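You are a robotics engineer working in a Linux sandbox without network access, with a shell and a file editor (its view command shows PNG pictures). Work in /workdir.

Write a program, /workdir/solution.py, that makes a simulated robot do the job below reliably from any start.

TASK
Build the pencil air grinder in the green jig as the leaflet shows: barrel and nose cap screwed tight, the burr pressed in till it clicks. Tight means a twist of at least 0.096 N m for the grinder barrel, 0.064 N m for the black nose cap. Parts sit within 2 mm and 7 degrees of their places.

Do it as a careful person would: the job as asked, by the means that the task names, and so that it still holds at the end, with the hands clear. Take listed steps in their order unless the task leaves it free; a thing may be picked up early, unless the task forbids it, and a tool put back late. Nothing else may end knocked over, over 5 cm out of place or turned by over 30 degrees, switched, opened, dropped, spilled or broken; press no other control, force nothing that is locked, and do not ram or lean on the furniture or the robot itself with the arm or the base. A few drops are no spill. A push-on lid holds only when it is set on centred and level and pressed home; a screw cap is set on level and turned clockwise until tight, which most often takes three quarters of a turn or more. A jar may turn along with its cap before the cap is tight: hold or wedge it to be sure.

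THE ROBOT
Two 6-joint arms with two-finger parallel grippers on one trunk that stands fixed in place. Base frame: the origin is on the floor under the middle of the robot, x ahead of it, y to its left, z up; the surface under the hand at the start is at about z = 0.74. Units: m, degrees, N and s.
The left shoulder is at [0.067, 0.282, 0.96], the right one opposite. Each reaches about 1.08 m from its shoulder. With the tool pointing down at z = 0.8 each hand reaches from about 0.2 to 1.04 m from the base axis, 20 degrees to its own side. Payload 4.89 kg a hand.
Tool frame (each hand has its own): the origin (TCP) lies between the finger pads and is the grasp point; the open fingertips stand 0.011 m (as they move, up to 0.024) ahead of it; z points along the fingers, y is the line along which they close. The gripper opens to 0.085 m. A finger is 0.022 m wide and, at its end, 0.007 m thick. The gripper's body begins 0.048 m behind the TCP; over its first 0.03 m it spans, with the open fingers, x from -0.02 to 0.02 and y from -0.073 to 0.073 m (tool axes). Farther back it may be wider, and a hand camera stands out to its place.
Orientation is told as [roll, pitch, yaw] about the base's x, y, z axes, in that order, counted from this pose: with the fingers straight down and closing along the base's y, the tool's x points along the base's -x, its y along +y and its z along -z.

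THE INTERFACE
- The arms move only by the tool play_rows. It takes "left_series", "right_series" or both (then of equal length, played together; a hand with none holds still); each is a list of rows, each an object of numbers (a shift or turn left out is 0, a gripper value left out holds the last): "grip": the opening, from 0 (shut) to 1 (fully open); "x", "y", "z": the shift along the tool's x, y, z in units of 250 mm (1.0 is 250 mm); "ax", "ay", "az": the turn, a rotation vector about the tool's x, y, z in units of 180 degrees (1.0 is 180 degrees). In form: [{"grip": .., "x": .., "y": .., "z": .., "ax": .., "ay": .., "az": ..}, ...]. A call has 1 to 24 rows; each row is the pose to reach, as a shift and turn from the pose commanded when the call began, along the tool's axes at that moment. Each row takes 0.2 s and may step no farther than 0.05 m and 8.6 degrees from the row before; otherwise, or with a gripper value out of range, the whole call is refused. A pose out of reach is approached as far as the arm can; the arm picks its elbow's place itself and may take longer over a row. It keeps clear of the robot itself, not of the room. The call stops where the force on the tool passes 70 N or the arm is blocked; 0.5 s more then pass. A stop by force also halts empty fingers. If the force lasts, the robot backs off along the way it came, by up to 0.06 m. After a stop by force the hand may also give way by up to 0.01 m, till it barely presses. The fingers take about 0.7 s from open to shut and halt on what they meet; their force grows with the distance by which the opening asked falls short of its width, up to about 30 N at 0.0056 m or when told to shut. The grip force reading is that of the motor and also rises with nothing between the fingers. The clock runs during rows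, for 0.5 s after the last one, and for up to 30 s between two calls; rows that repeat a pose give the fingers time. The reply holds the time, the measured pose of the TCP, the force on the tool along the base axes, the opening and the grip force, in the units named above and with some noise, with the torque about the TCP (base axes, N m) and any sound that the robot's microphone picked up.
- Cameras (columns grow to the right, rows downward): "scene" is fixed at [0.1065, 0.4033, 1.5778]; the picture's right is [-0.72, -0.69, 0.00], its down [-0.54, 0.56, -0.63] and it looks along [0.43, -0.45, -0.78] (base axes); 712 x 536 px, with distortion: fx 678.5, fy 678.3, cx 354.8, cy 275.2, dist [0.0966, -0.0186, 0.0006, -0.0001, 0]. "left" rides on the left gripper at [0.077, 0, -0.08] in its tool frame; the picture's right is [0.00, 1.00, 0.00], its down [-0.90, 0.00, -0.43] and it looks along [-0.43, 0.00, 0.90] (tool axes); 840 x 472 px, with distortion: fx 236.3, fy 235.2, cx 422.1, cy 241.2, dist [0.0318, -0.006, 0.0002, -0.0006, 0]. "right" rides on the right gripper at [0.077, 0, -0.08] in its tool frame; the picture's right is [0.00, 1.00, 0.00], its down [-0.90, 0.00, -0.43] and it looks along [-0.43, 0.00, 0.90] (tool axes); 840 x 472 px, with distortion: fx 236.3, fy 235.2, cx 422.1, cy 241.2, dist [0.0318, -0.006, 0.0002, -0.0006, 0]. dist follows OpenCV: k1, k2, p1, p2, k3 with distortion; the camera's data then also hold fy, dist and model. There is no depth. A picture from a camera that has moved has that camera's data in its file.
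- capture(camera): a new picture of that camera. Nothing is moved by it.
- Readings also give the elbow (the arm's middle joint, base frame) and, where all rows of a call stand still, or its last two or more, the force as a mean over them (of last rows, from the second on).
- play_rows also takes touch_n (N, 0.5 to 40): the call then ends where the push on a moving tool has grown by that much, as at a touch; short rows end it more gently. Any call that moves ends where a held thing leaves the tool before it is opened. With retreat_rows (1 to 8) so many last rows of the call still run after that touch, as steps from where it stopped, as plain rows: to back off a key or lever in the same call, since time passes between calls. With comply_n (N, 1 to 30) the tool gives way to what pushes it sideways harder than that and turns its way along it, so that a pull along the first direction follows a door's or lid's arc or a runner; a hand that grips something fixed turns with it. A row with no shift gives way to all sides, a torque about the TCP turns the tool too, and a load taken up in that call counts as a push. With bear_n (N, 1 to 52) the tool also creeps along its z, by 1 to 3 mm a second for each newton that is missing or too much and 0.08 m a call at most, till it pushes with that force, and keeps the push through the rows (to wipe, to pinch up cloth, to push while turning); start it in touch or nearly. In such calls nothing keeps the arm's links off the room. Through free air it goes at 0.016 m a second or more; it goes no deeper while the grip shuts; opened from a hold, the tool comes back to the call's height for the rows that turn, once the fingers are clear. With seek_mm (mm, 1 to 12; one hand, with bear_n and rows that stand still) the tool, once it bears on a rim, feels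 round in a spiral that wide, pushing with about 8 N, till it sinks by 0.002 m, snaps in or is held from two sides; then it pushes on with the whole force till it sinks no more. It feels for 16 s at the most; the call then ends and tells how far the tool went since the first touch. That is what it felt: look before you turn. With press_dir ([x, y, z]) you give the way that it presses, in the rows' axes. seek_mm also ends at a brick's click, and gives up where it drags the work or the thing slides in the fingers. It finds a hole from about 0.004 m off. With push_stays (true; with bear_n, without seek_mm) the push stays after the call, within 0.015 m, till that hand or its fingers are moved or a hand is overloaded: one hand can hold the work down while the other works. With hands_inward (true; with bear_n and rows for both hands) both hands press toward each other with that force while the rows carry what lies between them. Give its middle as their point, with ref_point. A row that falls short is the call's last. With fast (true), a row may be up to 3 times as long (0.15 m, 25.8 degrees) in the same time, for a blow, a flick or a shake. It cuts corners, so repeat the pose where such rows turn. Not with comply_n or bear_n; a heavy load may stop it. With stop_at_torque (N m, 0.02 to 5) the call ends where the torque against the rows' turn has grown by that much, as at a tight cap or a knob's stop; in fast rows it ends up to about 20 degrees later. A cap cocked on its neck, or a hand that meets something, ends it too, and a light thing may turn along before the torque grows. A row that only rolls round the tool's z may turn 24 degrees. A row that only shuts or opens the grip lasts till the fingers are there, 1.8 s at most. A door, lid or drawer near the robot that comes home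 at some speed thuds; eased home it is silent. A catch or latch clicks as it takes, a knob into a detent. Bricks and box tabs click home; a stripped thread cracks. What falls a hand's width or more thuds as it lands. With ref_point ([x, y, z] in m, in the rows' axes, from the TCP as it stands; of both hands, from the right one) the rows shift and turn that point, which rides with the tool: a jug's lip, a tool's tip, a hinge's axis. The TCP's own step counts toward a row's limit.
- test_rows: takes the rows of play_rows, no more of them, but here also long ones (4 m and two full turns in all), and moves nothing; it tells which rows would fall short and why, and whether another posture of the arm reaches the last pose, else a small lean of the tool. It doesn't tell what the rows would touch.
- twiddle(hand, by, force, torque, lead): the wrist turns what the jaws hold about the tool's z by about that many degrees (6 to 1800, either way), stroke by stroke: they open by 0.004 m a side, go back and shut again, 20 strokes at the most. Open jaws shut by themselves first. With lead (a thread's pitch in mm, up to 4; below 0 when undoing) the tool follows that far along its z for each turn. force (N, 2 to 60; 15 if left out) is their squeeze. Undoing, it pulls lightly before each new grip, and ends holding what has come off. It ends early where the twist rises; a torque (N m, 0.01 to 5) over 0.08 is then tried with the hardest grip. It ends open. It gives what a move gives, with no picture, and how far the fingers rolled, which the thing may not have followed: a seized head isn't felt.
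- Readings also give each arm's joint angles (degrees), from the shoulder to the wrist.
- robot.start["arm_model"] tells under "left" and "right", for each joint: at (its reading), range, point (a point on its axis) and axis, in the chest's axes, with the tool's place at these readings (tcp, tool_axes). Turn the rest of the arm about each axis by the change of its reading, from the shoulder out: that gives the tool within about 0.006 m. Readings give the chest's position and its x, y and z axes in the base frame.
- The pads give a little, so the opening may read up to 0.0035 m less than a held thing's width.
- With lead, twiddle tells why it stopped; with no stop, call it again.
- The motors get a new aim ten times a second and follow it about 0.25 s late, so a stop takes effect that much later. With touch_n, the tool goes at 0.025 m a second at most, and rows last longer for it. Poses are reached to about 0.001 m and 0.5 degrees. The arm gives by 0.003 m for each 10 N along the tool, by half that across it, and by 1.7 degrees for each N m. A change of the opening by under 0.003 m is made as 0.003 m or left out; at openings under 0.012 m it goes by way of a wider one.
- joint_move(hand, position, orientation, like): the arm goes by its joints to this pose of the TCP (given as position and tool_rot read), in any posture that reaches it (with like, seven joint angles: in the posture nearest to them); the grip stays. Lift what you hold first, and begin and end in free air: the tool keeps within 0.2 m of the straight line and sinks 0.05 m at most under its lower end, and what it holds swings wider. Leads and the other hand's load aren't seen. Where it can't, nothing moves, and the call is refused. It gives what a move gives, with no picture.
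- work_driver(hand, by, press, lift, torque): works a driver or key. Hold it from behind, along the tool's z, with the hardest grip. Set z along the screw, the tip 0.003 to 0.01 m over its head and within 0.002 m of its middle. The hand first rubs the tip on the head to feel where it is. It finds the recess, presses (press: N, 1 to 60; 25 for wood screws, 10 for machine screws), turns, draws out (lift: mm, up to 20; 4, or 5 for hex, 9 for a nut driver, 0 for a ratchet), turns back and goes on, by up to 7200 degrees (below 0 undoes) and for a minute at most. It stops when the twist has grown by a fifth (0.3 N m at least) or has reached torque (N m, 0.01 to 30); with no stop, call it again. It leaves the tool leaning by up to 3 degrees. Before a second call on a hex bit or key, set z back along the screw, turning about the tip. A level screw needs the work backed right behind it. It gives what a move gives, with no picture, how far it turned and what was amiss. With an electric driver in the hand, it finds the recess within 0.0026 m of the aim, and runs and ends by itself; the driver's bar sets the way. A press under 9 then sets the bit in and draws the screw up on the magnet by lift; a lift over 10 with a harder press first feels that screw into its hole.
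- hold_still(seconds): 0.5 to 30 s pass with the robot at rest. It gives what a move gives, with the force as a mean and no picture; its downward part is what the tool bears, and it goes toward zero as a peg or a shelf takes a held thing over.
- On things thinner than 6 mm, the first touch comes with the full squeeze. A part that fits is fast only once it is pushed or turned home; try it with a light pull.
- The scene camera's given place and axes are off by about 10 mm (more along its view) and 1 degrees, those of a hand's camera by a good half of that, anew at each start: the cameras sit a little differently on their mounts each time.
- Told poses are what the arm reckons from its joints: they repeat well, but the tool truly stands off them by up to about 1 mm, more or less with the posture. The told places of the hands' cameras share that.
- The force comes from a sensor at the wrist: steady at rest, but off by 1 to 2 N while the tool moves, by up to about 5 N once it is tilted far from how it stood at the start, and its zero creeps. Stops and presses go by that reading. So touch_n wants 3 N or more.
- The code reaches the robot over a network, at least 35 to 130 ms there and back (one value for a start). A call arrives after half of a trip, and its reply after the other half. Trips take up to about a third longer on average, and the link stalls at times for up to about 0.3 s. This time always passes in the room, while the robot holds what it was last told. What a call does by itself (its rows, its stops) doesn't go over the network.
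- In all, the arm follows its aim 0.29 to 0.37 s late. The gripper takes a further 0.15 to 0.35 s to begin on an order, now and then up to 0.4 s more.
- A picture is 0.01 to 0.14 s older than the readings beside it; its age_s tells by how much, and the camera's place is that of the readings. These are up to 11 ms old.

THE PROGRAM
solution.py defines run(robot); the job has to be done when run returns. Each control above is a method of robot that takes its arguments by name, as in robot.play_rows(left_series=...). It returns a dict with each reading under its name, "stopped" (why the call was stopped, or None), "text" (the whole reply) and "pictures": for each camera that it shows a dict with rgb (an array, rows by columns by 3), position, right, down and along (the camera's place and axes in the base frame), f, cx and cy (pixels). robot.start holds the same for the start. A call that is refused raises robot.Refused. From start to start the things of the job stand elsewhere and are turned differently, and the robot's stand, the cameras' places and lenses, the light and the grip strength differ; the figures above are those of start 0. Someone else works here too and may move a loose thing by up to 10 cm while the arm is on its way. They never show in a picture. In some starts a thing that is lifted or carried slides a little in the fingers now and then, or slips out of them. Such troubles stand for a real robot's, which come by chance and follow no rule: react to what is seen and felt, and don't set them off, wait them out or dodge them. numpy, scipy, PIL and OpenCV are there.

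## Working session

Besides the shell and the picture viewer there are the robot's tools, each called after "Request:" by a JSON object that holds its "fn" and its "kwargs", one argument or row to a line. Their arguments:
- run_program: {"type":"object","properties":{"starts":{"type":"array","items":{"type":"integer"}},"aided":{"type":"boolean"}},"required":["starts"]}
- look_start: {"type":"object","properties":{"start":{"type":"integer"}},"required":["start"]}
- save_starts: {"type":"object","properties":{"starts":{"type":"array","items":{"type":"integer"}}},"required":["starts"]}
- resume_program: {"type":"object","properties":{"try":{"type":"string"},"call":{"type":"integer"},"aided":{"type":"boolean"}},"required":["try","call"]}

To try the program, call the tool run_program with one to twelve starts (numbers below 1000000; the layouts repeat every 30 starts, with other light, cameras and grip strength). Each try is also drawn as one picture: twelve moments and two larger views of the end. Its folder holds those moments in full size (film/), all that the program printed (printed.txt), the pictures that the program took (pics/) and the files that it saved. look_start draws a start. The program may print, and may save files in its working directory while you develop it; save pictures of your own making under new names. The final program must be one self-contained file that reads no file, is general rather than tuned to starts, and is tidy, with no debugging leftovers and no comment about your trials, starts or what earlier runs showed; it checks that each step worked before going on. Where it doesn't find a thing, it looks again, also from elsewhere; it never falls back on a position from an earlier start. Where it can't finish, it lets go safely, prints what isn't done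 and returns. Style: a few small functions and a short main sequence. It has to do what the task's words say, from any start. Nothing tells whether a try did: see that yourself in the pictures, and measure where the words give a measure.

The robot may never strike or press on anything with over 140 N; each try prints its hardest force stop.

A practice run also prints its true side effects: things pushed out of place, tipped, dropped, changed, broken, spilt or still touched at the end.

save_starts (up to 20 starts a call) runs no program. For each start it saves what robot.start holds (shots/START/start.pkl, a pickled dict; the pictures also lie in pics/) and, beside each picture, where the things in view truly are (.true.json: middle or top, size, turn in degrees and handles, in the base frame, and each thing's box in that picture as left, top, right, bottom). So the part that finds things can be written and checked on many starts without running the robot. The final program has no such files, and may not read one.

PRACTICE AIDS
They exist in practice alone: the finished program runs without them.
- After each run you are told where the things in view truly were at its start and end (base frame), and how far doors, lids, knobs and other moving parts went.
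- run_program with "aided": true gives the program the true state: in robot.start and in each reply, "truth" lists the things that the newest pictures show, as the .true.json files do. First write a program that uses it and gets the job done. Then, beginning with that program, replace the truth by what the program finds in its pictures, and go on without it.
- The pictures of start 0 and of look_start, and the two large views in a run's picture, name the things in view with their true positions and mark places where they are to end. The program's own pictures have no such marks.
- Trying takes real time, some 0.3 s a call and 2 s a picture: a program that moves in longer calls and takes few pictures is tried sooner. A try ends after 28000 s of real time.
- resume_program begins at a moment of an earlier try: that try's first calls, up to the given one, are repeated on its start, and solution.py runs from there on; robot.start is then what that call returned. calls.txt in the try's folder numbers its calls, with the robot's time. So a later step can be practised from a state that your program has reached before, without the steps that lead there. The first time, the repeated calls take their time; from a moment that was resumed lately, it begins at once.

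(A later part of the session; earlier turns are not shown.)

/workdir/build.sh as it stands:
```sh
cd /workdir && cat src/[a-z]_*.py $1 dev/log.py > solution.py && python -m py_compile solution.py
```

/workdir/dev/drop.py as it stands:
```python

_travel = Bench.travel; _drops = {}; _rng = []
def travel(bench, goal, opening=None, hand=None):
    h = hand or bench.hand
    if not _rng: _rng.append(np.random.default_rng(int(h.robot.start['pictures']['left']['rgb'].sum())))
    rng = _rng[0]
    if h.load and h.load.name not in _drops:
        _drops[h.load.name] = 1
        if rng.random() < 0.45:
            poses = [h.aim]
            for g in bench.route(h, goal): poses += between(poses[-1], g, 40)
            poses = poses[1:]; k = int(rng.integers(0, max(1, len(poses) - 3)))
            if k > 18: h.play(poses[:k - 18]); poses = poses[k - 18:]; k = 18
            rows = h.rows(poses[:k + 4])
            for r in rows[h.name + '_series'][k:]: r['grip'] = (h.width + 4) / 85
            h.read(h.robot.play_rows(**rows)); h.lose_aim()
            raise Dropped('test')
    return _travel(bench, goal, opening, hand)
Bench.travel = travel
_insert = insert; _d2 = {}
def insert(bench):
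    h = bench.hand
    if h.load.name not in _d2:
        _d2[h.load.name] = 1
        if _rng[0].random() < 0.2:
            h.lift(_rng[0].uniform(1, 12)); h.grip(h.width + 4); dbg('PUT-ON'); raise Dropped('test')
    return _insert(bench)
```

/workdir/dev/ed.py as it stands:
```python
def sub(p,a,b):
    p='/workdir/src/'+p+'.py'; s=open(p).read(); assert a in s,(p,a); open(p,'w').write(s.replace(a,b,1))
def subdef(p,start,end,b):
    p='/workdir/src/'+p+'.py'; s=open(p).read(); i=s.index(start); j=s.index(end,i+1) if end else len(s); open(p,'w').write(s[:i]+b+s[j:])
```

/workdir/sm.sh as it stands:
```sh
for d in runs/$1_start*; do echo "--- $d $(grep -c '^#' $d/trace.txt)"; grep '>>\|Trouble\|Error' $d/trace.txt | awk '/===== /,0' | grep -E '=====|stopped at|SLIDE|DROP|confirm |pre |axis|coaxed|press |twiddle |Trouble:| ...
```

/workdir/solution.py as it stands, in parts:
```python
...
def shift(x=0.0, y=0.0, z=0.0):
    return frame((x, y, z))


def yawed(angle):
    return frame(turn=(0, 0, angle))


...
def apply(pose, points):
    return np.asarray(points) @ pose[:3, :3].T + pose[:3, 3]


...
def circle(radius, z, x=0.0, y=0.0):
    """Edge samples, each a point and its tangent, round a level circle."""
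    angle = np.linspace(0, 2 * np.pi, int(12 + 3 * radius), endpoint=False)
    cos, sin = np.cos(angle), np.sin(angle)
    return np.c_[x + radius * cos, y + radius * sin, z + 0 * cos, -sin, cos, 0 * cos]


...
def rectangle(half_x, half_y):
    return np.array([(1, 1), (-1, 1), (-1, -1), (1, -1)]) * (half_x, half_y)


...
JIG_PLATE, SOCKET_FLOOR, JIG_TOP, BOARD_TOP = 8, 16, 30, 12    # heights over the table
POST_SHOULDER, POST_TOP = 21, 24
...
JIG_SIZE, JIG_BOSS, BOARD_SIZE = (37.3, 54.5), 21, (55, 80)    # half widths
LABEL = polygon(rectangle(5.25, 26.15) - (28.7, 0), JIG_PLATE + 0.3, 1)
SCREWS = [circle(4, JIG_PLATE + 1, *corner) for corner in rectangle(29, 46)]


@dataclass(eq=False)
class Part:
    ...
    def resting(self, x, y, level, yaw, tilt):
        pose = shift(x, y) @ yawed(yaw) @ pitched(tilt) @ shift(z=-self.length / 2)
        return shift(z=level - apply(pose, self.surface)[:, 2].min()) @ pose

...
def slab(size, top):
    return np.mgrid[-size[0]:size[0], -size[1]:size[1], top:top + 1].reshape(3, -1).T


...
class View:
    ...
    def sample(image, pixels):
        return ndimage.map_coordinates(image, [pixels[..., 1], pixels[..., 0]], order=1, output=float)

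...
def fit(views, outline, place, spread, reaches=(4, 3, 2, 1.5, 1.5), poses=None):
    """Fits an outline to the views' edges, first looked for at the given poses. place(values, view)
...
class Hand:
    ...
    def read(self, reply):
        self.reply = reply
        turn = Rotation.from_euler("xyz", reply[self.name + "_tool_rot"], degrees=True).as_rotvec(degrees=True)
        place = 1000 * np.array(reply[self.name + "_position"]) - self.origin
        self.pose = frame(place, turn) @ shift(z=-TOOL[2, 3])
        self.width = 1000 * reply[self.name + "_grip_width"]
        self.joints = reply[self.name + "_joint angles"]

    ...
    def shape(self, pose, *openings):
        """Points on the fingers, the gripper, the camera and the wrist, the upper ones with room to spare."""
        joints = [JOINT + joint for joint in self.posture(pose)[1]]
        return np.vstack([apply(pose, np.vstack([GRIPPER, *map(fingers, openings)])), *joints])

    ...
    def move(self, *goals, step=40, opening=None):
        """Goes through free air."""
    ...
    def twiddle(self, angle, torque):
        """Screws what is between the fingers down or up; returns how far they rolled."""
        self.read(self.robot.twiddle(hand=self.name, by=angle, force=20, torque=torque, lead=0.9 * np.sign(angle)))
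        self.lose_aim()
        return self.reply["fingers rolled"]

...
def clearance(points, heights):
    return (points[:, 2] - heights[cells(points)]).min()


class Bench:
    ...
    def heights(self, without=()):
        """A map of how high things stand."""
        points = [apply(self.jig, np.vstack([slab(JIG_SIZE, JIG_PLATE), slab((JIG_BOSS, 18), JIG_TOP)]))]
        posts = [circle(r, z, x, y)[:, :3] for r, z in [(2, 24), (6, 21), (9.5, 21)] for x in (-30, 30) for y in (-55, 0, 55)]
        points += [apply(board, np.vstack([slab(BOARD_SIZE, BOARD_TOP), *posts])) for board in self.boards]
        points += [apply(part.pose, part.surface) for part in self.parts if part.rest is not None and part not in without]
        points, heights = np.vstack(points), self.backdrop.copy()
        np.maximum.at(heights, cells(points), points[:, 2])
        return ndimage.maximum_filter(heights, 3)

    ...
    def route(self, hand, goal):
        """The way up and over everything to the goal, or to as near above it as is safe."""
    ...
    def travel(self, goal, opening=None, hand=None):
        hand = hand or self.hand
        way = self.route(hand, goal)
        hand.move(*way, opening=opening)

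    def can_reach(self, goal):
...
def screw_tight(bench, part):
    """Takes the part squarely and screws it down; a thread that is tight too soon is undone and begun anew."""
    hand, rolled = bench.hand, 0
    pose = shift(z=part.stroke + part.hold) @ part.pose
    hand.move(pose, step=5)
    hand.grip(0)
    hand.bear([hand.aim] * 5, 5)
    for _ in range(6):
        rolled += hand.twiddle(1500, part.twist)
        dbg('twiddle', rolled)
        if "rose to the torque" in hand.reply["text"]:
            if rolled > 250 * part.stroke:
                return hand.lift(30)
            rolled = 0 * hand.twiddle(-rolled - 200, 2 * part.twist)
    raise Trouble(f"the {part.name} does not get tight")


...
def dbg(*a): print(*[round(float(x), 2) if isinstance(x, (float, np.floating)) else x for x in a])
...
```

View /workdir/runs/020_start30/film.png

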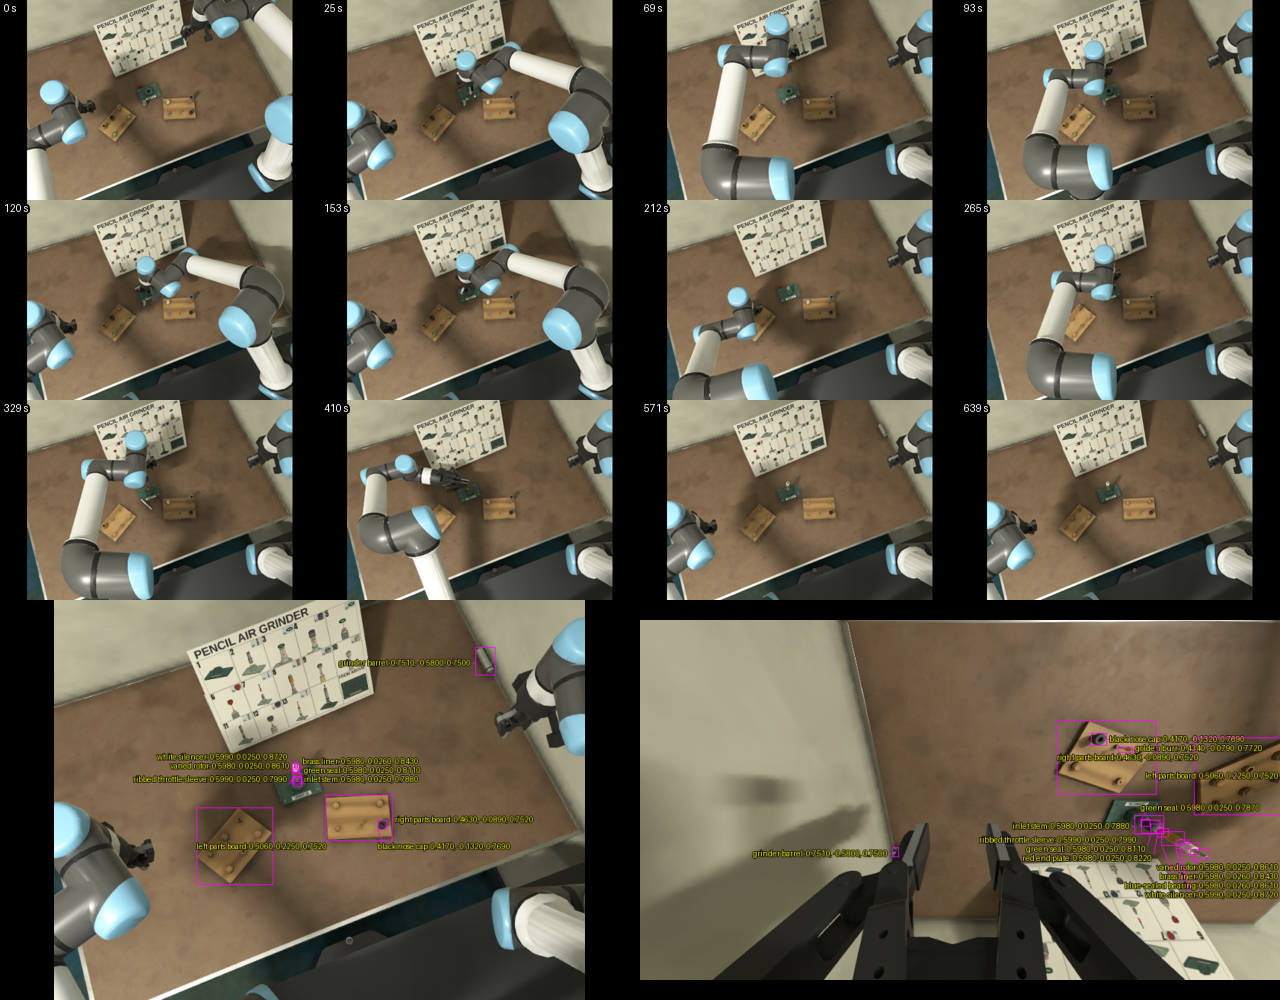

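```bash
cd /workdir && awk 'length>120{print FILENAME":"FNR": "length": "$0}' src/*.py; grep -n "dbg" src/*.py | grep -v '^\S*\s*dbg' ; python -m pyflakes --version 2>&1 | head -1; python -m pycodestyle --version 2>&1 | head -1
```

```text
src/d_view.py:81: 121:         profile = np.array([self.sample(c, across + 0.6 * along[:, None]) + self.sample(c, across - 0.6 * along[:, None])
src/d_view.py:124: 122:     values, quality = fit(views, part.outline, lambda values, _: part.resting(*rest + values), [3, 3, 1e-6, loose, loose])
src/f_bench.py:31: 126:         posts = [circle(r, z, x, y)[:, :3] for r, z in [(2, 24), (6, 21), (9.5, 21)] for x in (-30, 30) for y in (-55, 0, 55)]
src/f_bench.py:33: 122:         points += [apply(part.pose, part.surface) for part in self.parts if part.rest is not None and part not in without]
src/f_bench.py:63: 123:         needs = np.array([12 - clearance(np.vstack([hand.shape(pose, 40), apply(pose, load)]), heights) for pose in poses])
src/g_find.py:97: 121:             (x, y, yaw), quality = fit([view], board_outline, lambda v, _: pose @ shift(*v[:2]) @ yawed(v[2]), [4, 4, 3])
src/h_handle.py:167:    if slide: dbg('SLIDE', slide)
python3.13: No module named pyflakes
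python3.13: No module named pycodestyle
```

```bash
cd /workdir && python - <<'E'
exec(open('/workdir/dev/ed.py').read())
sub('d_view', """        profile = np.array([self.sample(c, across + 0.6 * along[:, None]) + self.sample(c, across - 0.6 * along[:, None])
                            for c in self.channels])
""", """        aside = 0.6 * along[:, None]
        profile = np.array([self.sample(c, across + aside) + self.sample(c, across - aside) for c in self.channels])
""")
sub('d_view', """    values, quality = fit(views, part.outline, lambda values, _: part.resting(*rest + values), [3, 3, 1e-6, loose, loose])
""", """    values, quality = fit(views, part.outline, lambda v, _: part.resting(*rest + v), [3, 3, 1e-6, loose, loose])
""")
sub('c_parts', """SCREWS = [circle(4, JIG_PLATE + 1, *corner) for corner in rectangle(29, 46)]
""", """SCREWS = [circle(4, JIG_PLATE + 1, *corner) for corner in rectangle(29, 46)]
POSTS = np.vstack([circle(radius, z, x, y)[:, :3] for x, y in product((-30, 30), (-55, 0, 55))
                   for radius, z in [(2, POST_TOP), (6, POST_SHOULDER), (9.5, POST_SHOULDER)]])
""")
subdef('f_bench', "        posts = [circle(", "        points, heights =", """        points += [apply(board, np.vstack([slab(BOARD_SIZE, BOARD_TOP), POSTS])) for board in self.boards]
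        points += [apply(part.pose, part.surface) for part in self.parts
                   if part.rest is not None and part not in without]
""")
sub('f_bench', """        needs = np.array([12 - clearance(np.vstack([hand.shape(pose, 40), apply(pose, load)]), heights) for pose in poses])
        needs = ndimage.maximum_filter(needs, 5)
""", """        shapes = [np.vstack([hand.shape(pose, 40), apply(pose, load)]) for pose in poses]
        needs = ndimage.maximum_filter([12 - clearance(shape, heights) for shape in shapes], 5)
""")
sub('f_bench', """        way = self.route(hand, goal)
        hand.move(*way, opening=opening)
""", """        hand.move(*self.route(hand, goal), opening=opening)
""")
sub('g_find', """            (x, y, yaw), quality = fit([view], board_outline, lambda v, _: pose @ shift(*v[:2]) @ yawed(v[2]), [4, 4, 3])
""", """            (x, y, yaw), quality = fit([view], board_outline, lambda v, _: pose @ shift(*v[:2]) @ yawed(v[2]),
                                       [4, 4, 3])
""")
sub('h_handle', """            rolled = 0 * hand.twiddle(-rolled - 200, 2 * part.twist)
""", """            hand.twiddle(-rolled - 200, 2 * part.twist)
            rolled = 0
""")
sub('h_handle', "    if slide: dbg('SLIDE', slide)\n", "    dbg('SLIDE' if slide else 'firm', slide)\n")
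E
cat > final.sh <<'E'
cd /workdir && python - <<'P'
import glob, re
text = ''.join(open(f).read() for f in sorted(glob.glob('src/[a-z]_*.py')))
text = ''.join(l for l in text.splitlines(True) if not l.lstrip().startswith('dbg'))
text = re.sub(r'\n+(# -{20,})', r'\n\n\n\1', text).rstrip() + '\n'
open('solution.py', 'w').write(text)
P
python -m py_compile solution.py; grep -n dbg solution.py; wc -l solution.py
E
sh final.sh; awk 'length>120' solution.py; sh build.sh dev/drop.py; sed -n 1,40p dev/replay.py
```

```text
1167 solution.py
import sys,pickle,copy,os,tempfile
run=sys.argv[1]; src=open(sys.argv[2]).read()
log=pickle.load(open(f'/workdir/runs/{run}/log.pkl','rb'))
os.chdir(tempfile.mkdtemp())
exec(src.replace('def run(robot):\n    global print','def main(robot):\n    global print').replace("_pk.dump(r.log, open('log.pkl', 'wb'));",""))
class R:
    start=log[0][2]; i=0
    class Refused(Exception): pass
    def __getattr__(s,n):
        def call(**kw):
            R.i+=1; assert log[R.i][0]==n,(R.i,n); return log[R.i][2]
        return call
OUT=[]
def snap(bench,part):
    return dict(run=sys.argv[1],n=R.i,part=part.name,rests=[None if p.rest is None else np.array(p.rest) for p in bench.parts],posts=[p.post for p in bench.parts],homes=[p.home for p in bench.parts],jig=bench.jig,boards=list(bench.boards),backdrop=bench.backdrop,hand=bench.hand.name,origin=bench.hand.origin.copy(),truth=LOG.truth)
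_l2=Hand.look
def l2(h):
    v=_l2(h); v.args=(log[R.i][2]['pictures'][h.name],v.hand_pose,v.mount); return v
Hand.look=l2
_s=strays
def strays(bench,view,part):
    global B; B=bench
    OUT.append(dict(snap(bench,part),kind=_tb.extract_stack()[-2].name,views=[view.args])); return _s(bench,view,part)
_r=recognise
def recognise(views,part,x,y,levels):
    r=_r(views,part,x,y,levels); OUT.append(dict(snap(B,part),kind='recognise',views=[v.args for v in views],xy=(x,y),levels=levels,result=r)); return r
main(R())
pickle.dump(OUT,open(f'/workdir/data/{sys.argv[1]}.pkl','wb'))
```

```bash
cd /workdir && timeout 500 python dev/replay.py 020_start32 /workdir/solution.py; rm -f data/020_start32.pkl; df -h /workdir | tail -1; du -sh runs
```

```text
real 26 cpu 27
/dev/vda        252G   14G   68G  17% /
11G	runs
```

Request:
{"fn": "run_program", "kwargs": {
  "starts": [33,34,35,38,39,42,43,46,48,49,50,58],
  "aided": true
}}

```text
start 33: the program ran to its end; ended at 695 s after 425 calls; force stops 0; side effects: none; picture: runs/021_start33/film.png
truly, at the start (base frame, m): inlet stem middle [0.68, 0.089, 0.772], turned 101.0 degrees; green seal middle [0.575, 0.265, 0.763], turned -99.0 degrees; ribbed throttle sleeve middle [0.626, 0.202, 0.771], turned -99.0 degrees; green seal middle [0.558, 0.157, 0.763], turned -99.0 degrees; red end plate middle [0.495, 0.143, 0.747], turned 135.0 degrees; vaned rotor middle [0.617, 0.147, 0.793], turned -99.0 degrees; brass liner middle [0.635, 0.256, 0.775], turned -99.0 degrees; blue-sealed bearing middle [0.524, -0.134, 0.765], turned -93.0 degrees; white silencer middle [0.584, -0.137, 0.768], turned -93.0 degrees; grinder barrel middle [0.579, -0.247, 0.797], turned -93.0 degrees; black nose cap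 middle [0.519, -0.244, 0.769], turned -93.0 degrees; golden burr middle [0.521, -0.189, 0.772], turned -93.0 degrees; right parts board middle [0.551, -0.19, 0.752], turned -93.0 degrees; left parts board middle [0.596, 0.206, 0.752], turned -99.0 degrees; leaflet middle [0.871, -0.017, 0.873], turned -100.0 degrees
truly, at the end (base frame, m): inlet stem middle [0.598, -0.025, 0.788], turned 150.0 degrees; green seal middle [0.598, -0.026, 0.787], turned -155.0 degrees; ribbed throttle sleeve middle [0.598, -0.025, 0.799], turned -139.0 degrees; green seal middle [0.598, -0.025, 0.811], turned -119.0 degrees; red end plate middle [0.598, -0.025, 0.822], turned 66.0 degrees; vaned rotor middle [0.621, 0.024, 0.754], turned 109.0 degrees; brass liner middle [0.635, 0.256, 0.775], turned -99.0 degrees; blue-sealed bearing middle [0.524, -0.134, 0.765], turned -93.0 degrees; white silencer middle [0.584, -0.137, 0.768], turned -93.0 degrees; grinder barrel middle [0.579, -0.247, 0.797], turned -93.0 degrees; black nose cap middle [0.519, -0.244, 0.769], turned -93.0 degrees; golden burr middle [0.521, -0.189, 0.772], turned -93.0 degrees; right parts board middle [0.551, -0.19, 0.752], turned -93.0 degrees; left parts board middle [0.596, 0.206, 0.752], turned -99.0 degrees
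real 932 cpu 30

start 34: the program ran to its end; ended at 1455 s after 742 calls; force stops 0; side effects: none; picture: runs/021_start34/film.png
truly, at the start (base frame, m): inlet stem middle [0.736, -0.193, 0.772], turned 97.0 degrees; green seal middle [0.454, 0.21, 0.763], turned -54.0 degrees; ribbed throttle sleeve middle [0.535, 0.2, 0.771], turned -54.0 degrees; green seal middle [0.518, 0.12, 0.763], turned -54.0 degrees; red end plate middle [0.488, 0.099, 0.747], turned 69.0 degrees; vaned rotor middle [0.567, 0.155, 0.793], turned -54.0 degrees; brass liner middle [0.503, 0.245, 0.775], turned -54.0 degrees; blue-sealed bearing middle [0.51, -0.082, 0.765], turned -101.0 degrees; white silencer middle [0.569, -0.093, 0.768], turned -101.0 degrees; grinder barrel middle [0.548, -0.201, 0.797], turned -101.0 degrees; black nose cap middle [0.489, -0.189, 0.769], turned -101.0 degrees; golden burr middle [0.5, -0.136, 0.772], turned -101.0 degrees; left parts board middle [0.511, 0.182, 0.752], turned -54.0 degrees; right parts board middle [0.529, -0.141, 0.752], turned -101.0 degrees; leaflet middle [0.944, 0.014, 0.873], turned -88.0 degrees
truly, at the end (base frame, m): inlet stem middle [0.648, 0.025, 0.788], turned 152.0 degrees; green seal middle [0.648, 0.025, 0.787], turned -178.0 degrees; ribbed throttle sleeve middle [0.648, 0.025, 0.799], turned -47.0 degrees; green seal middle [0.648, 0.025, 0.811], turned -47.0 degrees; vaned rotor middle [0.648, 0.025, 0.861], turned -148.0 degrees; grinder barrel middle [0.648, 0.025, 0.85], turned -96.0 degrees; black nose cap middle [0.648, 0.025, 0.889], turned -113.0 degrees; golden burr middle [0.648, 0.025, 0.909], turned -79.0 degrees; left parts board middle [0.511, 0.182, 0.752],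 turned -54.0 degrees; right parts board middle [0.528, -0.143, 0.752], turned -100.0 degrees
real 2456 cpu 50

start 35: the program ran to its end; ended at 782 s after 436 calls; force stops 0; side effects: none; picture: runs/021_start35/film.png
truly, at the start (base frame, m): inlet stem middle [0.816, -0.218, 0.772], turned 147.0 degrees; green seal middle [0.714, 0.264, 0.763], turned -86.0 degrees; ribbed throttle sleeve middle [0.778, 0.214, 0.771], turned -86.0 degrees; green seal middle [0.722, 0.154, 0.763], turned -86.0 degrees; red end plate middle [0.609, 0.042, 0.747], turned 155.0 degrees; vaned rotor middle [0.782, 0.159, 0.793], turned -86.0 degrees; brass liner middle [0.774, 0.269, 0.775], turned -86.0 degrees; blue-sealed bearing middle [0.618, -0.137, 0.765], turned -82.0 degrees; white silencer middle [0.677, -0.129, 0.768], turned -82.0 degrees; grinder barrel middle [0.693, -0.237, 0.797], turned -82.0 degrees; black nose cap middle [0.634, -0.246, 0.769], turned -82.0 degrees; golden burr middle [0.626, -0.192, 0.772], turned -82.0 degrees; left parts board middle [0.748, 0.211, 0.752], turned -86.0 degrees; right parts board middle [0.655, -0.187, 0.752], turned -82.0 degrees; leaflet middle [0.969, 0.053, 0.873], turned -103.0 degrees
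truly, at the end (base frame, m): inlet stem middle [0.698, 0.025, 0.788], turned 153.0 degrees; green seal middle [0.698, 0.025, 0.787], turned -84.0 degrees; ribbed throttle sleeve middle [0.698, 0.026, 0.799], turned -46.0 degrees; green seal middle [0.698, 0.025, 0.811], turned -137.0 degrees; red end plate middle [0.698, 0.025, 0.822], turned 156.0 degrees; vaned rotor middle [0.698, 0.025, 0.861], turned -85.0 degrees; brass liner middle [0.699, 0.025, 0.843], turned 23.0 degrees; blue-sealed bearing middle [0.698, 0.025, 0.861], turned -46.0 degrees; white silencer middle [0.699, 0.025, 0.872], turned -64.0 degrees; grinder barrel middle [0.696, -0.123, 0.788], turned -58.0 degrees; black nose cap middle [0.634, -0.246, 0.769], turned -82.0 degrees; golden burr middle [0.626, -0.192, 0.772], turned -82.0 degrees; right parts board middle [0.655, -0.187, 0.752], turned -82.0 degrees
real 1036 cpu 30

start 38: the program ran to its end; ended at 758 s after 466 calls; force stops 0; side effects: none; picture: runs/021_start38/film.png
truly, at the start (base frame, m): inlet stem middle [0.7, 0.086, 0.772], turned 58.0 degrees; green seal middle [0.643, 0.284, 0.763], turned -123.0 degrees; ribbed throttle sleeve middle [0.663, 0.205, 0.771], turned -123.0 degrees; green seal middle [0.583, 0.192, 0.763], turned -123.0 degrees; red end plate middle [0.528, -0.033, 0.747], turned -8.0 degrees; vaned rotor middle [0.633, 0.159, 0.793], turned -123.0 degrees; brass liner middle [0.693, 0.251, 0.775], turned -123.0 degrees; blue-sealed bearing middle [0.425, -0.136, 0.765], turned -62.0 degrees; white silencer middle [0.478, -0.108, 0.768], turned -62.0 degrees; grinder barrel middle [0.53, -0.206, 0.797], turned -62.0 degrees; black nose cap middle [0.477, -0.234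, 0.769], turned -62.0 degrees; golden burr middle [0.451, -0.185, 0.772], turned -62.0 degrees; right parts board middle [0.478, -0.171, 0.752], turned -62.0 degrees; leaflet middle [0.873, -0.085, 0.873], turned -97.0 degrees; left parts board middle [0.638, 0.221, 0.752], turned -123.0 degrees
truly, at the end (base frame, m): inlet stem middle [0.598, -0.025, 0.788], turned -87.0 degrees; green seal middle [0.598, -0.025, 0.787], turned -125.0 degrees; ribbed throttle sleeve middle [0.598, -0.025, 0.799], turned -107.0 degrees; green seal middle [0.598, -0.025, 0.811], turned -115.0 degrees; red end plate middle [0.598, -0.025, 0.822], turned -8.0 degrees; vaned rotor middle [0.597, -0.025, 0.861], turned -124.0 degrees; brass liner middle [0.597, -0.026, 0.843], turned -11.0 degrees; blue-sealed bearing middle [0.565, -0.057, 0.755], turned -55.0 degrees; white silencer middle [0.478, -0.108, 0.768], turned -62.0 degrees; grinder barrel middle [0.53, -0.206, 0.797], turned -62.0 degrees; black nose cap middle [0.477, -0.234, 0.769], turned -62.0 degrees; golden burr middle [0.451, -0.185, 0.772], turned -62.0 degrees; right parts board middle [0.478, -0.171, 0.752], turned -62.0 degrees; left parts board middle [0.638, 0.221, 0.752], turned -123.0 degrees
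real 1006 cpu 33

start 39: the program ran to its end; ended at 1406 s after 685 calls; force stops 0; side effects: none; picture: runs/021_start39/film.png
truly, at the start (base frame, m): inlet stem middle [0.752, -0.324, 0.772], turned -171.0 degrees; green seal middle [0.572, 0.182, 0.763], turned -119.0 degrees; ribbed throttle sleeve middle [0.598, 0.104, 0.771], turned -119.0 degrees; green seal middle [0.519, 0.086, 0.763], turned -119.0 degrees; red end plate middle [0.622, 0.196, 0.747], turned -4.0 degrees; vaned rotor middle [0.571, 0.056, 0.793], turned -119.0 degrees; brass liner middle [0.625, 0.152, 0.775], turned -119.0 degrees; blue-sealed bearing middle [0.583, -0.167, 0.765], turned -105.0 degrees; white silencer middle [0.641, -0.183, 0.768], turned -105.0 degrees; grinder barrel middle [0.612, -0.289, 0.797], turned -105.0 degrees; black nose cap middle [0.554, -0.273, 0.769], turned -105.0 degrees; golden burr middle [0.569, -0.22, 0.772], turned -105.0 degrees; left parts board middle [0.572, 0.119, 0.752], turned -119.0 degrees; right parts board middle [0.598, -0.228, 0.752], turned -105.0 degrees
truly, at the end (base frame, m): inlet stem middle [0.698, -0.025, 0.788], turned 86.0 degrees; ribbed throttle sleeve middle [0.698, -0.025, 0.799], turned -118.0 degrees; green seal middle [0.698, -0.024, 0.811], turned -151.0 degrees; red end plate middle [0.698, -0.025, 0.822], turned -75.0 degrees; vaned rotor middle [0.698, -0.025, 0.861], turned 149.0 degrees; brass liner middle [0.698, -0.025, 0.843], turned -125.0 degrees; blue-sealed bearing middle [0.698, -0.025, 0.861], turned -137.0 degrees; white silencer middle [0.698, -0.025, 0.872], turned -173.0 degrees; grinder barrel middle [0.698, -0.025, 0.85], turned 51.0 degrees; black nose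 cap middle [0.698, -0.025, 0.889], turned -48.0 degrees; golden burr middle [0.698, -0.025, 0.909], turned -107.0 degrees; right parts board middle [0.596, -0.228, 0.752], turned -104.0 degrees; left parts board middle [0.572, 0.119, 0.752], turned -119.0 degrees
real 2172 cpu 49

start 42: the program ran to its end; ended at 1332 s after 665 calls; force stops 0; side effects: none; picture: runs/021_start42/film.png
truly, at the start (base frame, m): inlet stem middle [0.652, -0.035, 0.772], turned 141.0 degrees; green seal middle [0.535, 0.25, 0.763], turned -124.0 degrees; ribbed throttle sleeve middle [0.554, 0.171, 0.771], turned -124.0 degrees; green seal middle [0.474, 0.158, 0.763], turned -124.0 degrees; red end plate middle [0.527, 0.04, 0.747], turned 149.0 degrees; vaned rotor middle [0.523, 0.125, 0.793], turned -124.0 degrees; brass liner middle [0.585, 0.216, 0.775], turned -124.0 degrees; blue-sealed bearing middle [0.569, -0.154, 0.765], turned -95.0 degrees; white silencer middle [0.628, -0.159, 0.768], turned -95.0 degrees; grinder barrel middle [0.619, -0.268, 0.797], turned -95.0 degrees; black nose cap middle [0.56, -0.263, 0.769], turned -95.0 degrees; golden burr middle [0.564, -0.209, 0.772], turned -95.0 degrees; right parts board middle [0.594, -0.211, 0.752], turned -95.0 degrees; left parts board middle [0.529, 0.187, 0.752], turned -124.0 degrees; leaflet middle [0.848, 0.054, 0.873], turned -76.0 degrees
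truly, at the end (base frame, m): inlet stem middle [0.598, -0.025, 0.788], turned 148.0 degrees; green seal middle [0.598, -0.025, 0.787], turned -124.0 degrees; ribbed throttle sleeve middle [0.598, -0.025, 0.799], turned 167.0 degrees; green seal middle [0.598, -0.025, 0.811], turned -123.0 degrees; red end plate middle [0.598, -0.025, 0.822], turned 167.0 degrees; vaned rotor middle [0.598, -0.025, 0.861], turned -176.0 degrees; brass liner middle [0.598, -0.025, 0.843], turned -126.0 degrees; blue-sealed bearing middle [0.598, -0.025, 0.861], turned -101.0 degrees; white silencer middle [0.598, -0.025, 0.872], turned -101.0 degrees; grinder barrel middle [0.598, -0.025, 0.85], turned -111.0 degrees; black nose cap middle [0.598, -0.025, 0.889], turned 118.0 degrees; golden burr middle [0.598, -0.025, 0.909], turned -124.0 degrees; left parts board middle [0.529, 0.187, 0.752], turned -124.0 degrees; right parts board middle [0.594, -0.211, 0.752], turned -95.0 degrees
real 2228 cpu 36

start 43: the program ran to its end; ended at 1033 s after 471 calls; force stops 0; side effects: none; picture: runs/021_start43/film.png
truly, at the start (base frame, m): inlet stem middle [0.473, 0.045, 0.772], turned -83.0 degrees; green seal middle [0.556, 0.317, 0.763], turned -95.0 degrees; ribbed throttle sleeve middle [0.611, 0.256, 0.771], turned -95.0 degrees; green seal middle [0.546, 0.207, 0.763], turned -95.0 degrees; red end plate middle [0.579, 0.115, 0.747], turned 66.0 degrees; vaned rotor middle [0.606, 0.202, 0.793], turned -95.0 degrees; brass liner middle [0.616, 0.311, 0.775], turned -95.0 degrees; blue-sealed bearing middle [0.586, -0.148, 0.765], turned -91.0 degrees; white silencer middle [0.646, -0.149, 0.768], turned -91.0 degrees; grinder barrel middle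 [0.644, -0.259, 0.797], turned -91.0 degrees; black nose cap middle [0.584, -0.258, 0.769], turned -91.0 degrees; golden burr middle [0.585, -0.203, 0.772], turned -91.0 degrees; left parts board middle [0.581, 0.259, 0.752], turned -95.0 degrees; right parts board middle [0.615, -0.204, 0.752], turned -91.0 degrees; leaflet middle [0.86, 0.058, 0.873], turned -97.0 degrees
truly, at the end (base frame, m): inlet stem middle [0.598, 0.025, 0.788], turned -32.0 degrees; green seal middle [0.598, 0.024, 0.787], turned 167.0 degrees; ribbed throttle sleeve middle [0.598, 0.024, 0.799], turned -99.0 degrees; green seal middle [0.598, 0.024, 0.811], turned -86.0 degrees; red end plate middle [0.598, 0.025, 0.822], turned 63.0 degrees; vaned rotor middle [0.598, 0.025, 0.861], turned -100.0 degrees; brass liner middle [0.598, 0.025, 0.843], turned -99.0 degrees; blue-sealed bearing middle [0.598, 0.025, 0.861], turned -94.0 degrees; white silencer middle [0.598, 0.025, 0.872], turned -94.0 degrees; grinder barrel middle [0.598, 0.025, 0.85], turned 21.0 degrees; black nose cap middle [0.598, 0.025, 0.889], turned -93.0 degrees; golden burr middle [0.598, 0.025, 0.909], turned -91.0 degrees; left parts board middle [0.581, 0.259, 0.752], turned -95.0 degrees; right parts board middle [0.615, -0.204, 0.752], turned -91.0 degrees
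real 1635 cpu 30

start 46: the program ran to its end; ended at 446 s after 255 calls; force stops 0; side effects: none; picture: runs/021_start46/film.png
truly, at the start (base frame, m): inlet stem middle [0.672, -0.029, 0.772], turned -50.0 degrees; green seal middle [0.572, 0.203, 0.763], turned -108.0 degrees; ribbed throttle sleeve middle [0.613, 0.133, 0.771], turned -108.0 degrees; green seal middle [0.539, 0.099, 0.763], turned -108.0 degrees; red end plate middle [0.727, 0.163, 0.747], turned 61.0 degrees; vaned rotor middle [0.596, 0.081, 0.793], turned -108.0 degrees; brass liner middle [0.63, 0.185, 0.775], turned -108.0 degrees; blue-sealed bearing middle [0.685, -0.185, 0.765], turned -104.0 degrees; white silencer middle [0.743, -0.199, 0.768], turned -104.0 degrees; grinder barrel middle [0.718, -0.306, 0.797], turned -104.0 degrees; black nose cap middle [0.659, -0.292, 0.769], turned -104.0 degrees; golden burr middle [0.672, -0.239, 0.772], turned -104.0 degrees; left parts board middle [0.584, 0.142, 0.752], turned -108.0 degrees; right parts board middle [0.701, -0.246, 0.752], turned -104.0 degrees; leaflet middle [0.869, 0.075, 0.873], turned -88.0 degrees
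truly, at the end (base frame, m): inlet stem middle [0.598, -0.025, 0.788], turned 35.0 degrees; green seal middle [0.595, 0.042, 0.742], turned -126.0 degrees; ribbed throttle sleeve middle [0.613, 0.133, 0.771], turned -108.0 degrees; green seal middle [0.539, 0.099, 0.763], turned -108.0 degrees; red end plate middle [0.727, 0.163, 0.747], turned 61.0 degrees; vaned rotor middle [0.596, 0.081, 0.793], turned -108.0 degrees; brass liner middle [0.63, 0.186, 0.775], turned -108.0 degrees; blue-sealed bearing middle [0.685, -0.185, 0.765], turned -104.0 degrees; white silencer middle [0.743, -0.199, 0.768], turned -104.0 degrees; grinder barrel middle [0.718, -0.306, 0.797], turned -104.0 degrees; black nose cap middle [0.659, -0.292, 0.769], turned -104.0 degrees; golden burr middle [0.672, -0.239, 0.772], turned -104.0 degrees; left parts board middle [0.584, 0.142, 0.752], turned -108.0 degrees; right parts board middle [0.701, -0.246, 0.752], turned -104.0 degrees
real 612 cpu 26

start 48: the program ran to its end; ended at 1176 s after 601 calls; force stops 0; side effects: none; picture: runs/021_start48/film.png
truly, at the start (base frame, m): inlet stem middle [0.56, -0.212, 0.772], turned 78.0 degrees; green seal middle [0.505, 0.234, 0.763], turned -66.0 degrees; ribbed throttle sleeve middle [0.582, 0.209, 0.771], turned -66.0 degrees; green seal middle [0.551, 0.134, 0.763], turned -66.0 degrees; red end plate middle [0.706, 0.08, 0.747], turned 68.0 degrees; vaned rotor middle [0.605, 0.159, 0.793], turned -66.0 degrees; brass liner middle [0.56, 0.259, 0.775], turned -66.0 degrees; blue-sealed bearing middle [0.656, -0.147, 0.765], turned -86.0 degrees; white silencer middle [0.716, -0.143, 0.768], turned -86.0 degrees; grinder barrel middle [0.724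, -0.252, 0.797], turned -86.0 degrees; black nose cap middle [0.664, -0.257, 0.769], turned -86.0 degrees; golden burr middle [0.66, -0.202, 0.772], turned -86.0 degrees; left parts board middle [0.555, 0.197, 0.752], turned -66.0 degrees; leaflet middle [0.882, 0.127, 0.873], turned -103.0 degrees; right parts board middle [0.69, -0.2, 0.752], turned -86.0 degrees
truly, at the end (base frame, m): inlet stem middle [0.648, 0.025, 0.788], turned 27.0 degrees; green seal middle [0.648, 0.025, 0.787], turned -40.0 degrees; ribbed throttle sleeve middle [0.648, 0.025, 0.799], turned -17.0 degrees; green seal middle [0.648, 0.025, 0.811], turned 141.0 degrees; red end plate middle [0.648, 0.025, 0.822], turned 62.0 degrees; vaned rotor middle [0.648, 0.025, 0.861], turned -95.0 degrees; brass liner middle [0.648, 0.025, 0.843], turned 155.0 degrees; blue-sealed bearing middle [0.648, 0.025, 0.861], turned -169.0 degrees; white silencer middle [0.648, 0.025, 0.872], turned -97.0 degrees; grinder barrel middle [0.648, 0.025, 0.85], turned -91.0 degrees; black nose cap middle [0.648, 0.025, 0.889], turned 19.0 degrees; golden burr middle [0.648, 0.025, 0.909], turned -114.0 degrees; left parts board middle [0.555, 0.197, 0.752], turned -66.0 degrees; right parts board middle [0.696, -0.2, 0.752], turned -89.0 degrees
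real 1840 cpu 39

start 49: the program ran to its end; ended at 711 s after 402 calls; force stops 0; side effects: none; picture: runs/021_start49/film.png
truly, at the start (base frame, m): inlet stem middle [0.475, -0.22, 0.772], turned -122.0 degrees; green seal middle [0.436, 0.058, 0.763], turned -129.0 degrees; ribbed throttle sleeve middle [0.448, -0.022, 0.771], turned -129.0 degrees; green seal middle [0.367, -0.027, 0.763], turned -129.0 degrees; red end plate middle [0.641, 0.092, 0.747], turned 1.0 degrees; vaned rotor middle [0.413, -0.065, 0.793], turned -129.0 degrees; brass liner middle [0.483, 0.02, 0.775], turned -129.0 degrees; blue-sealed bearing middle [0.523, -0.214, 0.765], turned -88.0 degrees; white silencer middle [0.583, -0.213, 0.768], turned -88.0 degrees; grinder barrel middle [0.586, -0.323, 0.797], turned -88.0 degrees; black nose cap middle [0.527, -0.324, 0.769], turned -88.0 degrees; golden burr middle [0.525, -0.269, 0.772], turned -88.0 degrees; right parts board middle [0.555, -0.268, 0.752], turned -88.0 degrees; left parts board middle [0.425, -0.003, 0.752], turned -129.0 degrees; leaflet middle [0.798, -0.072, 0.873], turned -86.0 degrees
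truly, at the end (base frame, m): inlet stem middle [0.548, -0.075, 0.788], turned 33.0 degrees; green seal middle [0.548, -0.075, 0.787], turned -113.0 degrees; ribbed throttle sleeve middle [0.548, -0.075, 0.799], turned -99.0 degrees; green seal middle [0.548, -0.075, 0.811], turned -130.0 degrees; red end plate middle [0.548, -0.075, 0.822], turned -1.0 degrees; vaned rotor middle [0.407, -0.063, 0.793], turned -128.0 degrees; brass liner middle [0.483, 0.02, 0.775], turned -129.0 degrees; blue-sealed bearing middle [0.523, -0.214, 0.765], turned -88.0 degrees; white silencer middle [0.583, -0.213, 0.768], turned -88.0 degrees; grinder barrel middle [0.586, -0.323, 0.797], turned -88.0 degrees; black nose cap middle [0.527, -0.324, 0.769], turned -88.0 degrees; golden burr middle [0.525, -0.269, 0.772], turned -88.0 degrees; right parts board middle [0.555, -0.268, 0.752], turned -88.0 degrees
real 949 cpu 44

start 50: the program ran to its end; ended at 1374 s after 660 calls; force stops 0; side effects: none; picture: runs/021_start50/film.png
truly, at the start (base frame, m): inlet stem middle [0.643, -0.159, 0.772], turned -137.0 degrees; green seal middle [0.671, 0.309, 0.763], turned -91.0 degrees; ribbed throttle sleeve middle [0.73, 0.253, 0.771], turned -91.0 degrees; green seal middle [0.669, 0.199, 0.763], turned -91.0 degrees; red end plate middle [0.753, -0.054, 0.747], turned 57.0 degrees; vaned rotor middle [0.729, 0.198, 0.793], turned -91.0 degrees; brass liner middle [0.731, 0.308, 0.775], turned -91.0 degrees; blue-sealed bearing middle [0.548, -0.153, 0.765], turned -99.0 degrees; white silencer middle [0.607, -0.163, 0.768], turned -99.0 degrees; grinder barrel middle [0.589, -0.271, 0.797], turned -99.0 degrees; black nose cap middle [0.53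, -0.262, 0.769], turned -99.0 degrees; golden burr middle [0.539, -0.207, 0.772], turned -99.0 degrees; right parts board middle [0.569, -0.212, 0.752], turned -99.0 degrees; left parts board middle [0.7, 0.254, 0.752], turned -91.0 degrees
truly, at the end (base frame, m): inlet stem middle [0.648, 0.025, 0.788], turned -92.0 degrees; green seal middle [0.648, 0.025, 0.787], turned -85.0 degrees; ribbed throttle sleeve middle [0.648, 0.025, 0.799], turned -73.0 degrees; green seal middle [0.648, 0.025, 0.811], turned -87.0 degrees; vaned rotor middle [0.648, 0.025, 0.861], turned -97.0 degrees; brass liner middle [0.648, 0.025, 0.843], turned -8.0 degrees; grinder barrel middle [0.648, 0.025, 0.85], turned -114.0 degrees; black nose cap middle [0.648, 0.025, 0.889], turned -101.0 degrees; golden burr middle [0.648, 0.025, 0.909], turned 132.0 degrees; right parts board middle [0.569, -0.212, 0.752], turned -99.0 degrees; left parts board middle [0.7, 0.254, 0.752], turned -91.0 degrees
real 2101 cpu 37

start 58: the program ran to its end; ended at 539 s after 291 calls; force stops 0; side effects: none; picture: runs/021_start58/film.png
truly, at the start (base frame, m): inlet stem middle [0.643, -0.138, 0.772], turned -161.0 degrees; green seal middle [0.514, 0.217, 0.763], turned -126.0 degrees; ribbed throttle sleeve middle [0.531, 0.138, 0.771], turned -126.0 degrees; green seal middle [0.45, 0.128, 0.763], turned -126.0 degrees; red end plate middle [0.713, -0.084, 0.747], turned -166.0 degrees; vaned rotor middle [0.498, 0.093, 0.793], turned -126.0 degrees; brass liner middle [0.563, 0.182, 0.775], turned -126.0 degrees; blue-sealed bearing middle [0.543, -0.135, 0.765], turned -107.0 degrees; white silencer middle [0.601, -0.153, 0.768], turned -107.0 degrees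; grinder barrel middle [0.569, -0.258, 0.797], turned -107.0 degrees; black nose cap middle [0.511, -0.24, 0.769], turned -107.0 degrees; golden burr middle [0.527, -0.188, 0.772], turned -107.0 degrees; left parts board middle [0.506, 0.155, 0.752], turned -126.0 degrees; right parts board middle [0.556, -0.196, 0.752], turned -107.0 degrees
truly, at the end (base frame, m): inlet stem middle [0.598, -0.025, 0.788], turned -148.0 degrees; green seal middle [0.598, -0.025, 0.787], turned -126.0 degrees; ribbed throttle sleeve middle [0.598, -0.025, 0.799], turned -126.0 degrees; green seal middle [0.598, -0.025, 0.811], turned -103.0 degrees; red end plate middle [0.598, -0.025, 0.822], turned -166.0 degrees; vaned rotor middle [0.507, 0.091, 0.793], turned -147.0 degrees; brass liner middle [0.563, 0.182, 0.775], turned -126.0 degrees; blue-sealed bearing middle [0.543, -0.135, 0.765], turned -107.0 degrees; white silencer middle [0.601, -0.153, 0.768], turned -107.0 degrees; grinder barrel middle [0.569, -0.258, 0.797], turned -107.0 degrees; black nose cap middle [0.511, -0.24, 0.769], turned -107.0 degrees; golden burr middle [0.527, -0.188, 0.772], turned -107.0 degrees; right parts board middle [0.556, -0.196, 0.752], turned -107.0 degrees; left parts board middle [0.506, 0.155, 0.752], turned -126.0 degrees
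real 730 cpu 32
```

```bash
cd /workdir; sh sm.sh 021 | sed 's/Trouble:Traceback(mostrecentcalllast): <run_path>.//' | cut -c1-900
```

```text
--- runs/021_start33 425
 | inlet: @12.0 ~12.4 ~12.4 ~11.9 ~6.0 @5.9 | first: DROPPED R @28.9 | thrott: DROPPED H0.2 | second: DROPPED R @52.8 | red: p0.11 c0.03 c0.02 R DROPPED R PUT R @58.8 | rotor: DROPPED R CRAMPED1507.53 p0.45 MISSED CRAMPED1001.3 p0.44 MISSED CRAMPED942.57 MISSED CRAMPED1028.2 p0.46 MISSED CRAMPED899.37 p0.46 MISSED CRAMPED929.1 p0.47 MISSED CRAMPED845.19 p0.49 MISSED CRAMPED198.96 p0.49 @71.1 @65.4 | brass: a0.36 a0.32 a0.14 Trouble:therotorisnolongerinitsplace
--- runs/021_start34 742
 | inlet: DROPPED R @12.5 ~12.6 ~12.2 ~7.4 @0.0 | first: DROPPED R PUT R DROPPED H0.1 | thrott: @58.1 ~49.4 @33.1 | second: @57.9 ~53.3 @52.9 | red: DROPPED R p0.13 c0.04 c0.04 R PUT R PUT R @58.7 | rotor: DROPPED R PUT R p0.23 R p0.29 R DROPPED R @66.9 | brass: @73.3 | bearin: DROPPED R DROPPED H0.8 | silenc: @109.4 | barrel: @71.7 ~61.4 @61.4 T1020.0 T1440.0 | nose: @127.6 T1020.0 T1094.0 | burr: DROPPED R @142.7 @140.4 ~140.3 @140.4 ~140.3 @140.3 ~140.2 @140.4 ~140.3 @142.7 @142.8 @140.5 ~140.4 @140.4 ~140.4 @140.3 ~140.2 @140.5 ~140.4 @142.6 @140.2 ~140.2 @142.9 @140.5 ~140.4 PUT R @133.6 P0.5 P-0.6
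--- runs/021_start35 436
 | inlet: DROPPED R @11.5 ~4.6 @4.5 | first: @29.3 | thrott: @58.2 ~48.5 @33.0 | second: DROPPED R @57.9 ~57.8 @57.9 ~54.6 @53.0 | red: @58.6 | rotor: @67.0 | brass: DROPPED R CRAMPED1.98 @73.4 | bearin: DROPPED R @101.8 | silenc: DROPPED R @109.9 | barrel: DROPPED R Trouble:thebarrelisnottobefound
--- runs/021_start38 466
 | inlet: DROPPED H-3.1 R PUT R PUT R DROPPED H-0.5 | first: DROPPED H-0.0 | thrott: DROPPED R @57.8 ~44.9 @32.9 | second: @57.9 ~55.7 @57.8 ~57.8 @57.9 ~54.3 @52.5 | red: @58.3 | rotor: @67.1 | brass: DROPPED R @72.6 | bearin: DROPPED R CRAMPED862.87 MISSED CRAMPED998.63 MISSED CRAMPED961.16 MISSED CRAMPED948.66 MISSED CRAMPED1014.88 p0.49 MISSED CRAMPED1145.51 MISSED CRAMPED1644.61 p0.48 MISSED CRAMPED1138.1 MISSED CRAMPED1727.16 p0.49 MISSED Trouble:thebearingwouldnotgoin
--- runs/021_start39 685
 | inlet: DROPPED R PUT R PUT R @12.4 ~12.2 ~8.2 @-0.2 | first: DROPPED H19.3 R @57.9 ~57.9 @57.9 ~54.0 @29.0 | thrott: DROPPED H-0.2 | second: DROPPED H-3.0 R @53.1 | red: @58.6 | rotor: p0.48 DROPPED R PUT R p0.15 c0.13 c0.1 R p0.46 @66.9 | brass: @73.0 | bearin: DROPPED H-3.6 R @101.5 | silenc: DROPPED H-3.5 R @109.7 | barrel: DROPPED R PUT R @61.4 T1030.0 T1441.0 | nose: DROPPED R PUT R @127.4 T1030.0 T1116.0 | burr: @142.9 @142.6 @142.8 @142.8 @143.0 @143.0 @142.9 @134.1 P0.5 P-0.6
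--- runs/021_start42 665
 | inlet: @11.9 ~7.3 @7.3 | first: @29.0 | thrott: DROPPED R PUT R PUT DROPPED R PUT R @58.2 ~50.5 @33.3 | second: @63.2 @64.1 @53.1 | red: p0.13 c0.08 c0.05 R @58.6 | rotor: DROPPED R PUT R @67.0 | brass: DROPPED R @75.9 ~75.9 @76.0 ~75.9 @75.9 ~75.9 @76.0 ~76.0 @75.8 ~75.7 @76.1 ~76.2 @75.9 ~75.9 @76.1 ~76.0 @76.2 ~76.2 @76.2 ~76.1 @75.9 ~75.8 @76.1 ~76.0 @76.1 ~76.1 @76.2 ~75.7 @76.1 ~76.0 PUT R @72.8 | bearin: @101.4 | silenc: @109.4 | barrel: DROPPED H0.2 T1030.0 T1441.0 | nose: DROPPED R PUT R DROPPED H0.5 T1030.0 T1068.0 | burr: DROPPED H0.2 P1.0 P-0.2
--- runs/021_start43 471
 | inlet: @12.0 ~12.5 ~12.6 ~12.1 ~6.9 @0.1 | first: DROPPED R CRAMPED21.79 SLIDE-1.5 @27.7 | thrott: DROPPED R @32.7 | second: DROPPED R @57.9 ~54.8 @53.4 | red: @58.8 | rotor: @67.0 | brass: @73.2 | bearin: @101.5 | silenc: @109.5 | barrel: DROPPED R PUT R @61.2 T1020.0 T1475.0 | nose: DROPPED R @127.3 T1020.0 T1133.0 | burr: @134.4 P-0.1
--- runs/021_start46 255
 | inlet: DROPPED R PUT R @12.7 ~13.0 ~12.8 ~10.5 ~0.7 @0.6 | first: DROPPED R CRAMPED349.29 p0.36 MISSED CRAMPED387.61 p0.36 MISSED CRAMPED387.61 p0.33 MISSED CRAMPED387.61 p0.37 MISSED CRAMPED349.29 p0.39 MISSED CRAMPED349.29 p0.35 MISSED CRAMPED387.61 p0.4 MISSED CRAMPED349.29 p0.37 MISSED CRAMPED349.29 p0.29 R Trouble:thefirstsealwouldnotgoin
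--- runs/021_start48 601
 | inlet: DROPPED R DROPPED H-2.9 R PUT R @12.2 ~12.6 ~12.5 ~11.8 ~4.2 @4.1 | first: DROPPED R @58.1 ~43.0 @29.1 | thrott: DROPPED H-0.2 | second: DROPPED R DROPPED H-0.5 | red: @58.4 | rotor: DROPPED H-0.3 | brass: DROPPED R PUT R @73.1 | bearin: DROPPED R @101.6 | silenc: DROPPED H0.7 | barrel: @61.4 T1020.0 T1460.0 | nose: DROPPED R DROPPED H0.1 T1020.0 T1114.0 | burr: DROPPED R PUT R @134.2 P0.6 P-0.5
--- runs/021_start49 402
 | inlet: DROPPED R PUT R @12.2 ~12.6 ~12.5 ~11.9 ~5.6 @5.4 | first: DROPPED R DROPPED H-0.1 | thrott: DROPPED R CRAMPED23.94 @58.0 ~56.3 @58.3 ~56.4 @57.9 ~54.5 @32.8 | second: @53.0 | red: DROPPED R PUT R PUT R @58.7 | rotor: c0.42 c0.44 R R R R Trouble:therotorisnottobefound
--- runs/021_start50 660
 | inlet: DROPPED R SLIDE-4.2 @11.6 ~12.2 ~12.4 ~12.0 ~8.2 @-0.2 | first: @58.1 ~44.0 @29.3 | thrott: DROPPED R @33.2 | second: @57.8 ~52.6 @52.8 | red: DROPPED H-3.2 R PUT R PUT R DROPPED H0.1 | rotor: @66.9 | brass: DROPPED H-2.9 R @72.9 | bearin: DROPPED R DROPPED H0.4 | silenc: DROPPED H-3.0 R PUT R PUT R DROPPED H0.6 | barrel: DROPPED H-0.6 T1020.0 T1433.0 | nose: @127.6 T1020.0 T1094.0 | burr: DROPPED R @141.5 @141.7 @141.6 @141.5 @141.5 @140.7 ~139.4 @130.1 PUT R @134.3 P0.9 P-0.4
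--- runs/021_start58 291
 | inlet: @12.4 ~7.8 @0.2 | first: @29.1 | thrott: @32.9 | second: DROPPED R DROPPED H-0.4 | red: p0.0 c0.0 c0.0 R @58.7 | rotor: DROPPED R R R R Trouble:therotorisnottobefound
```

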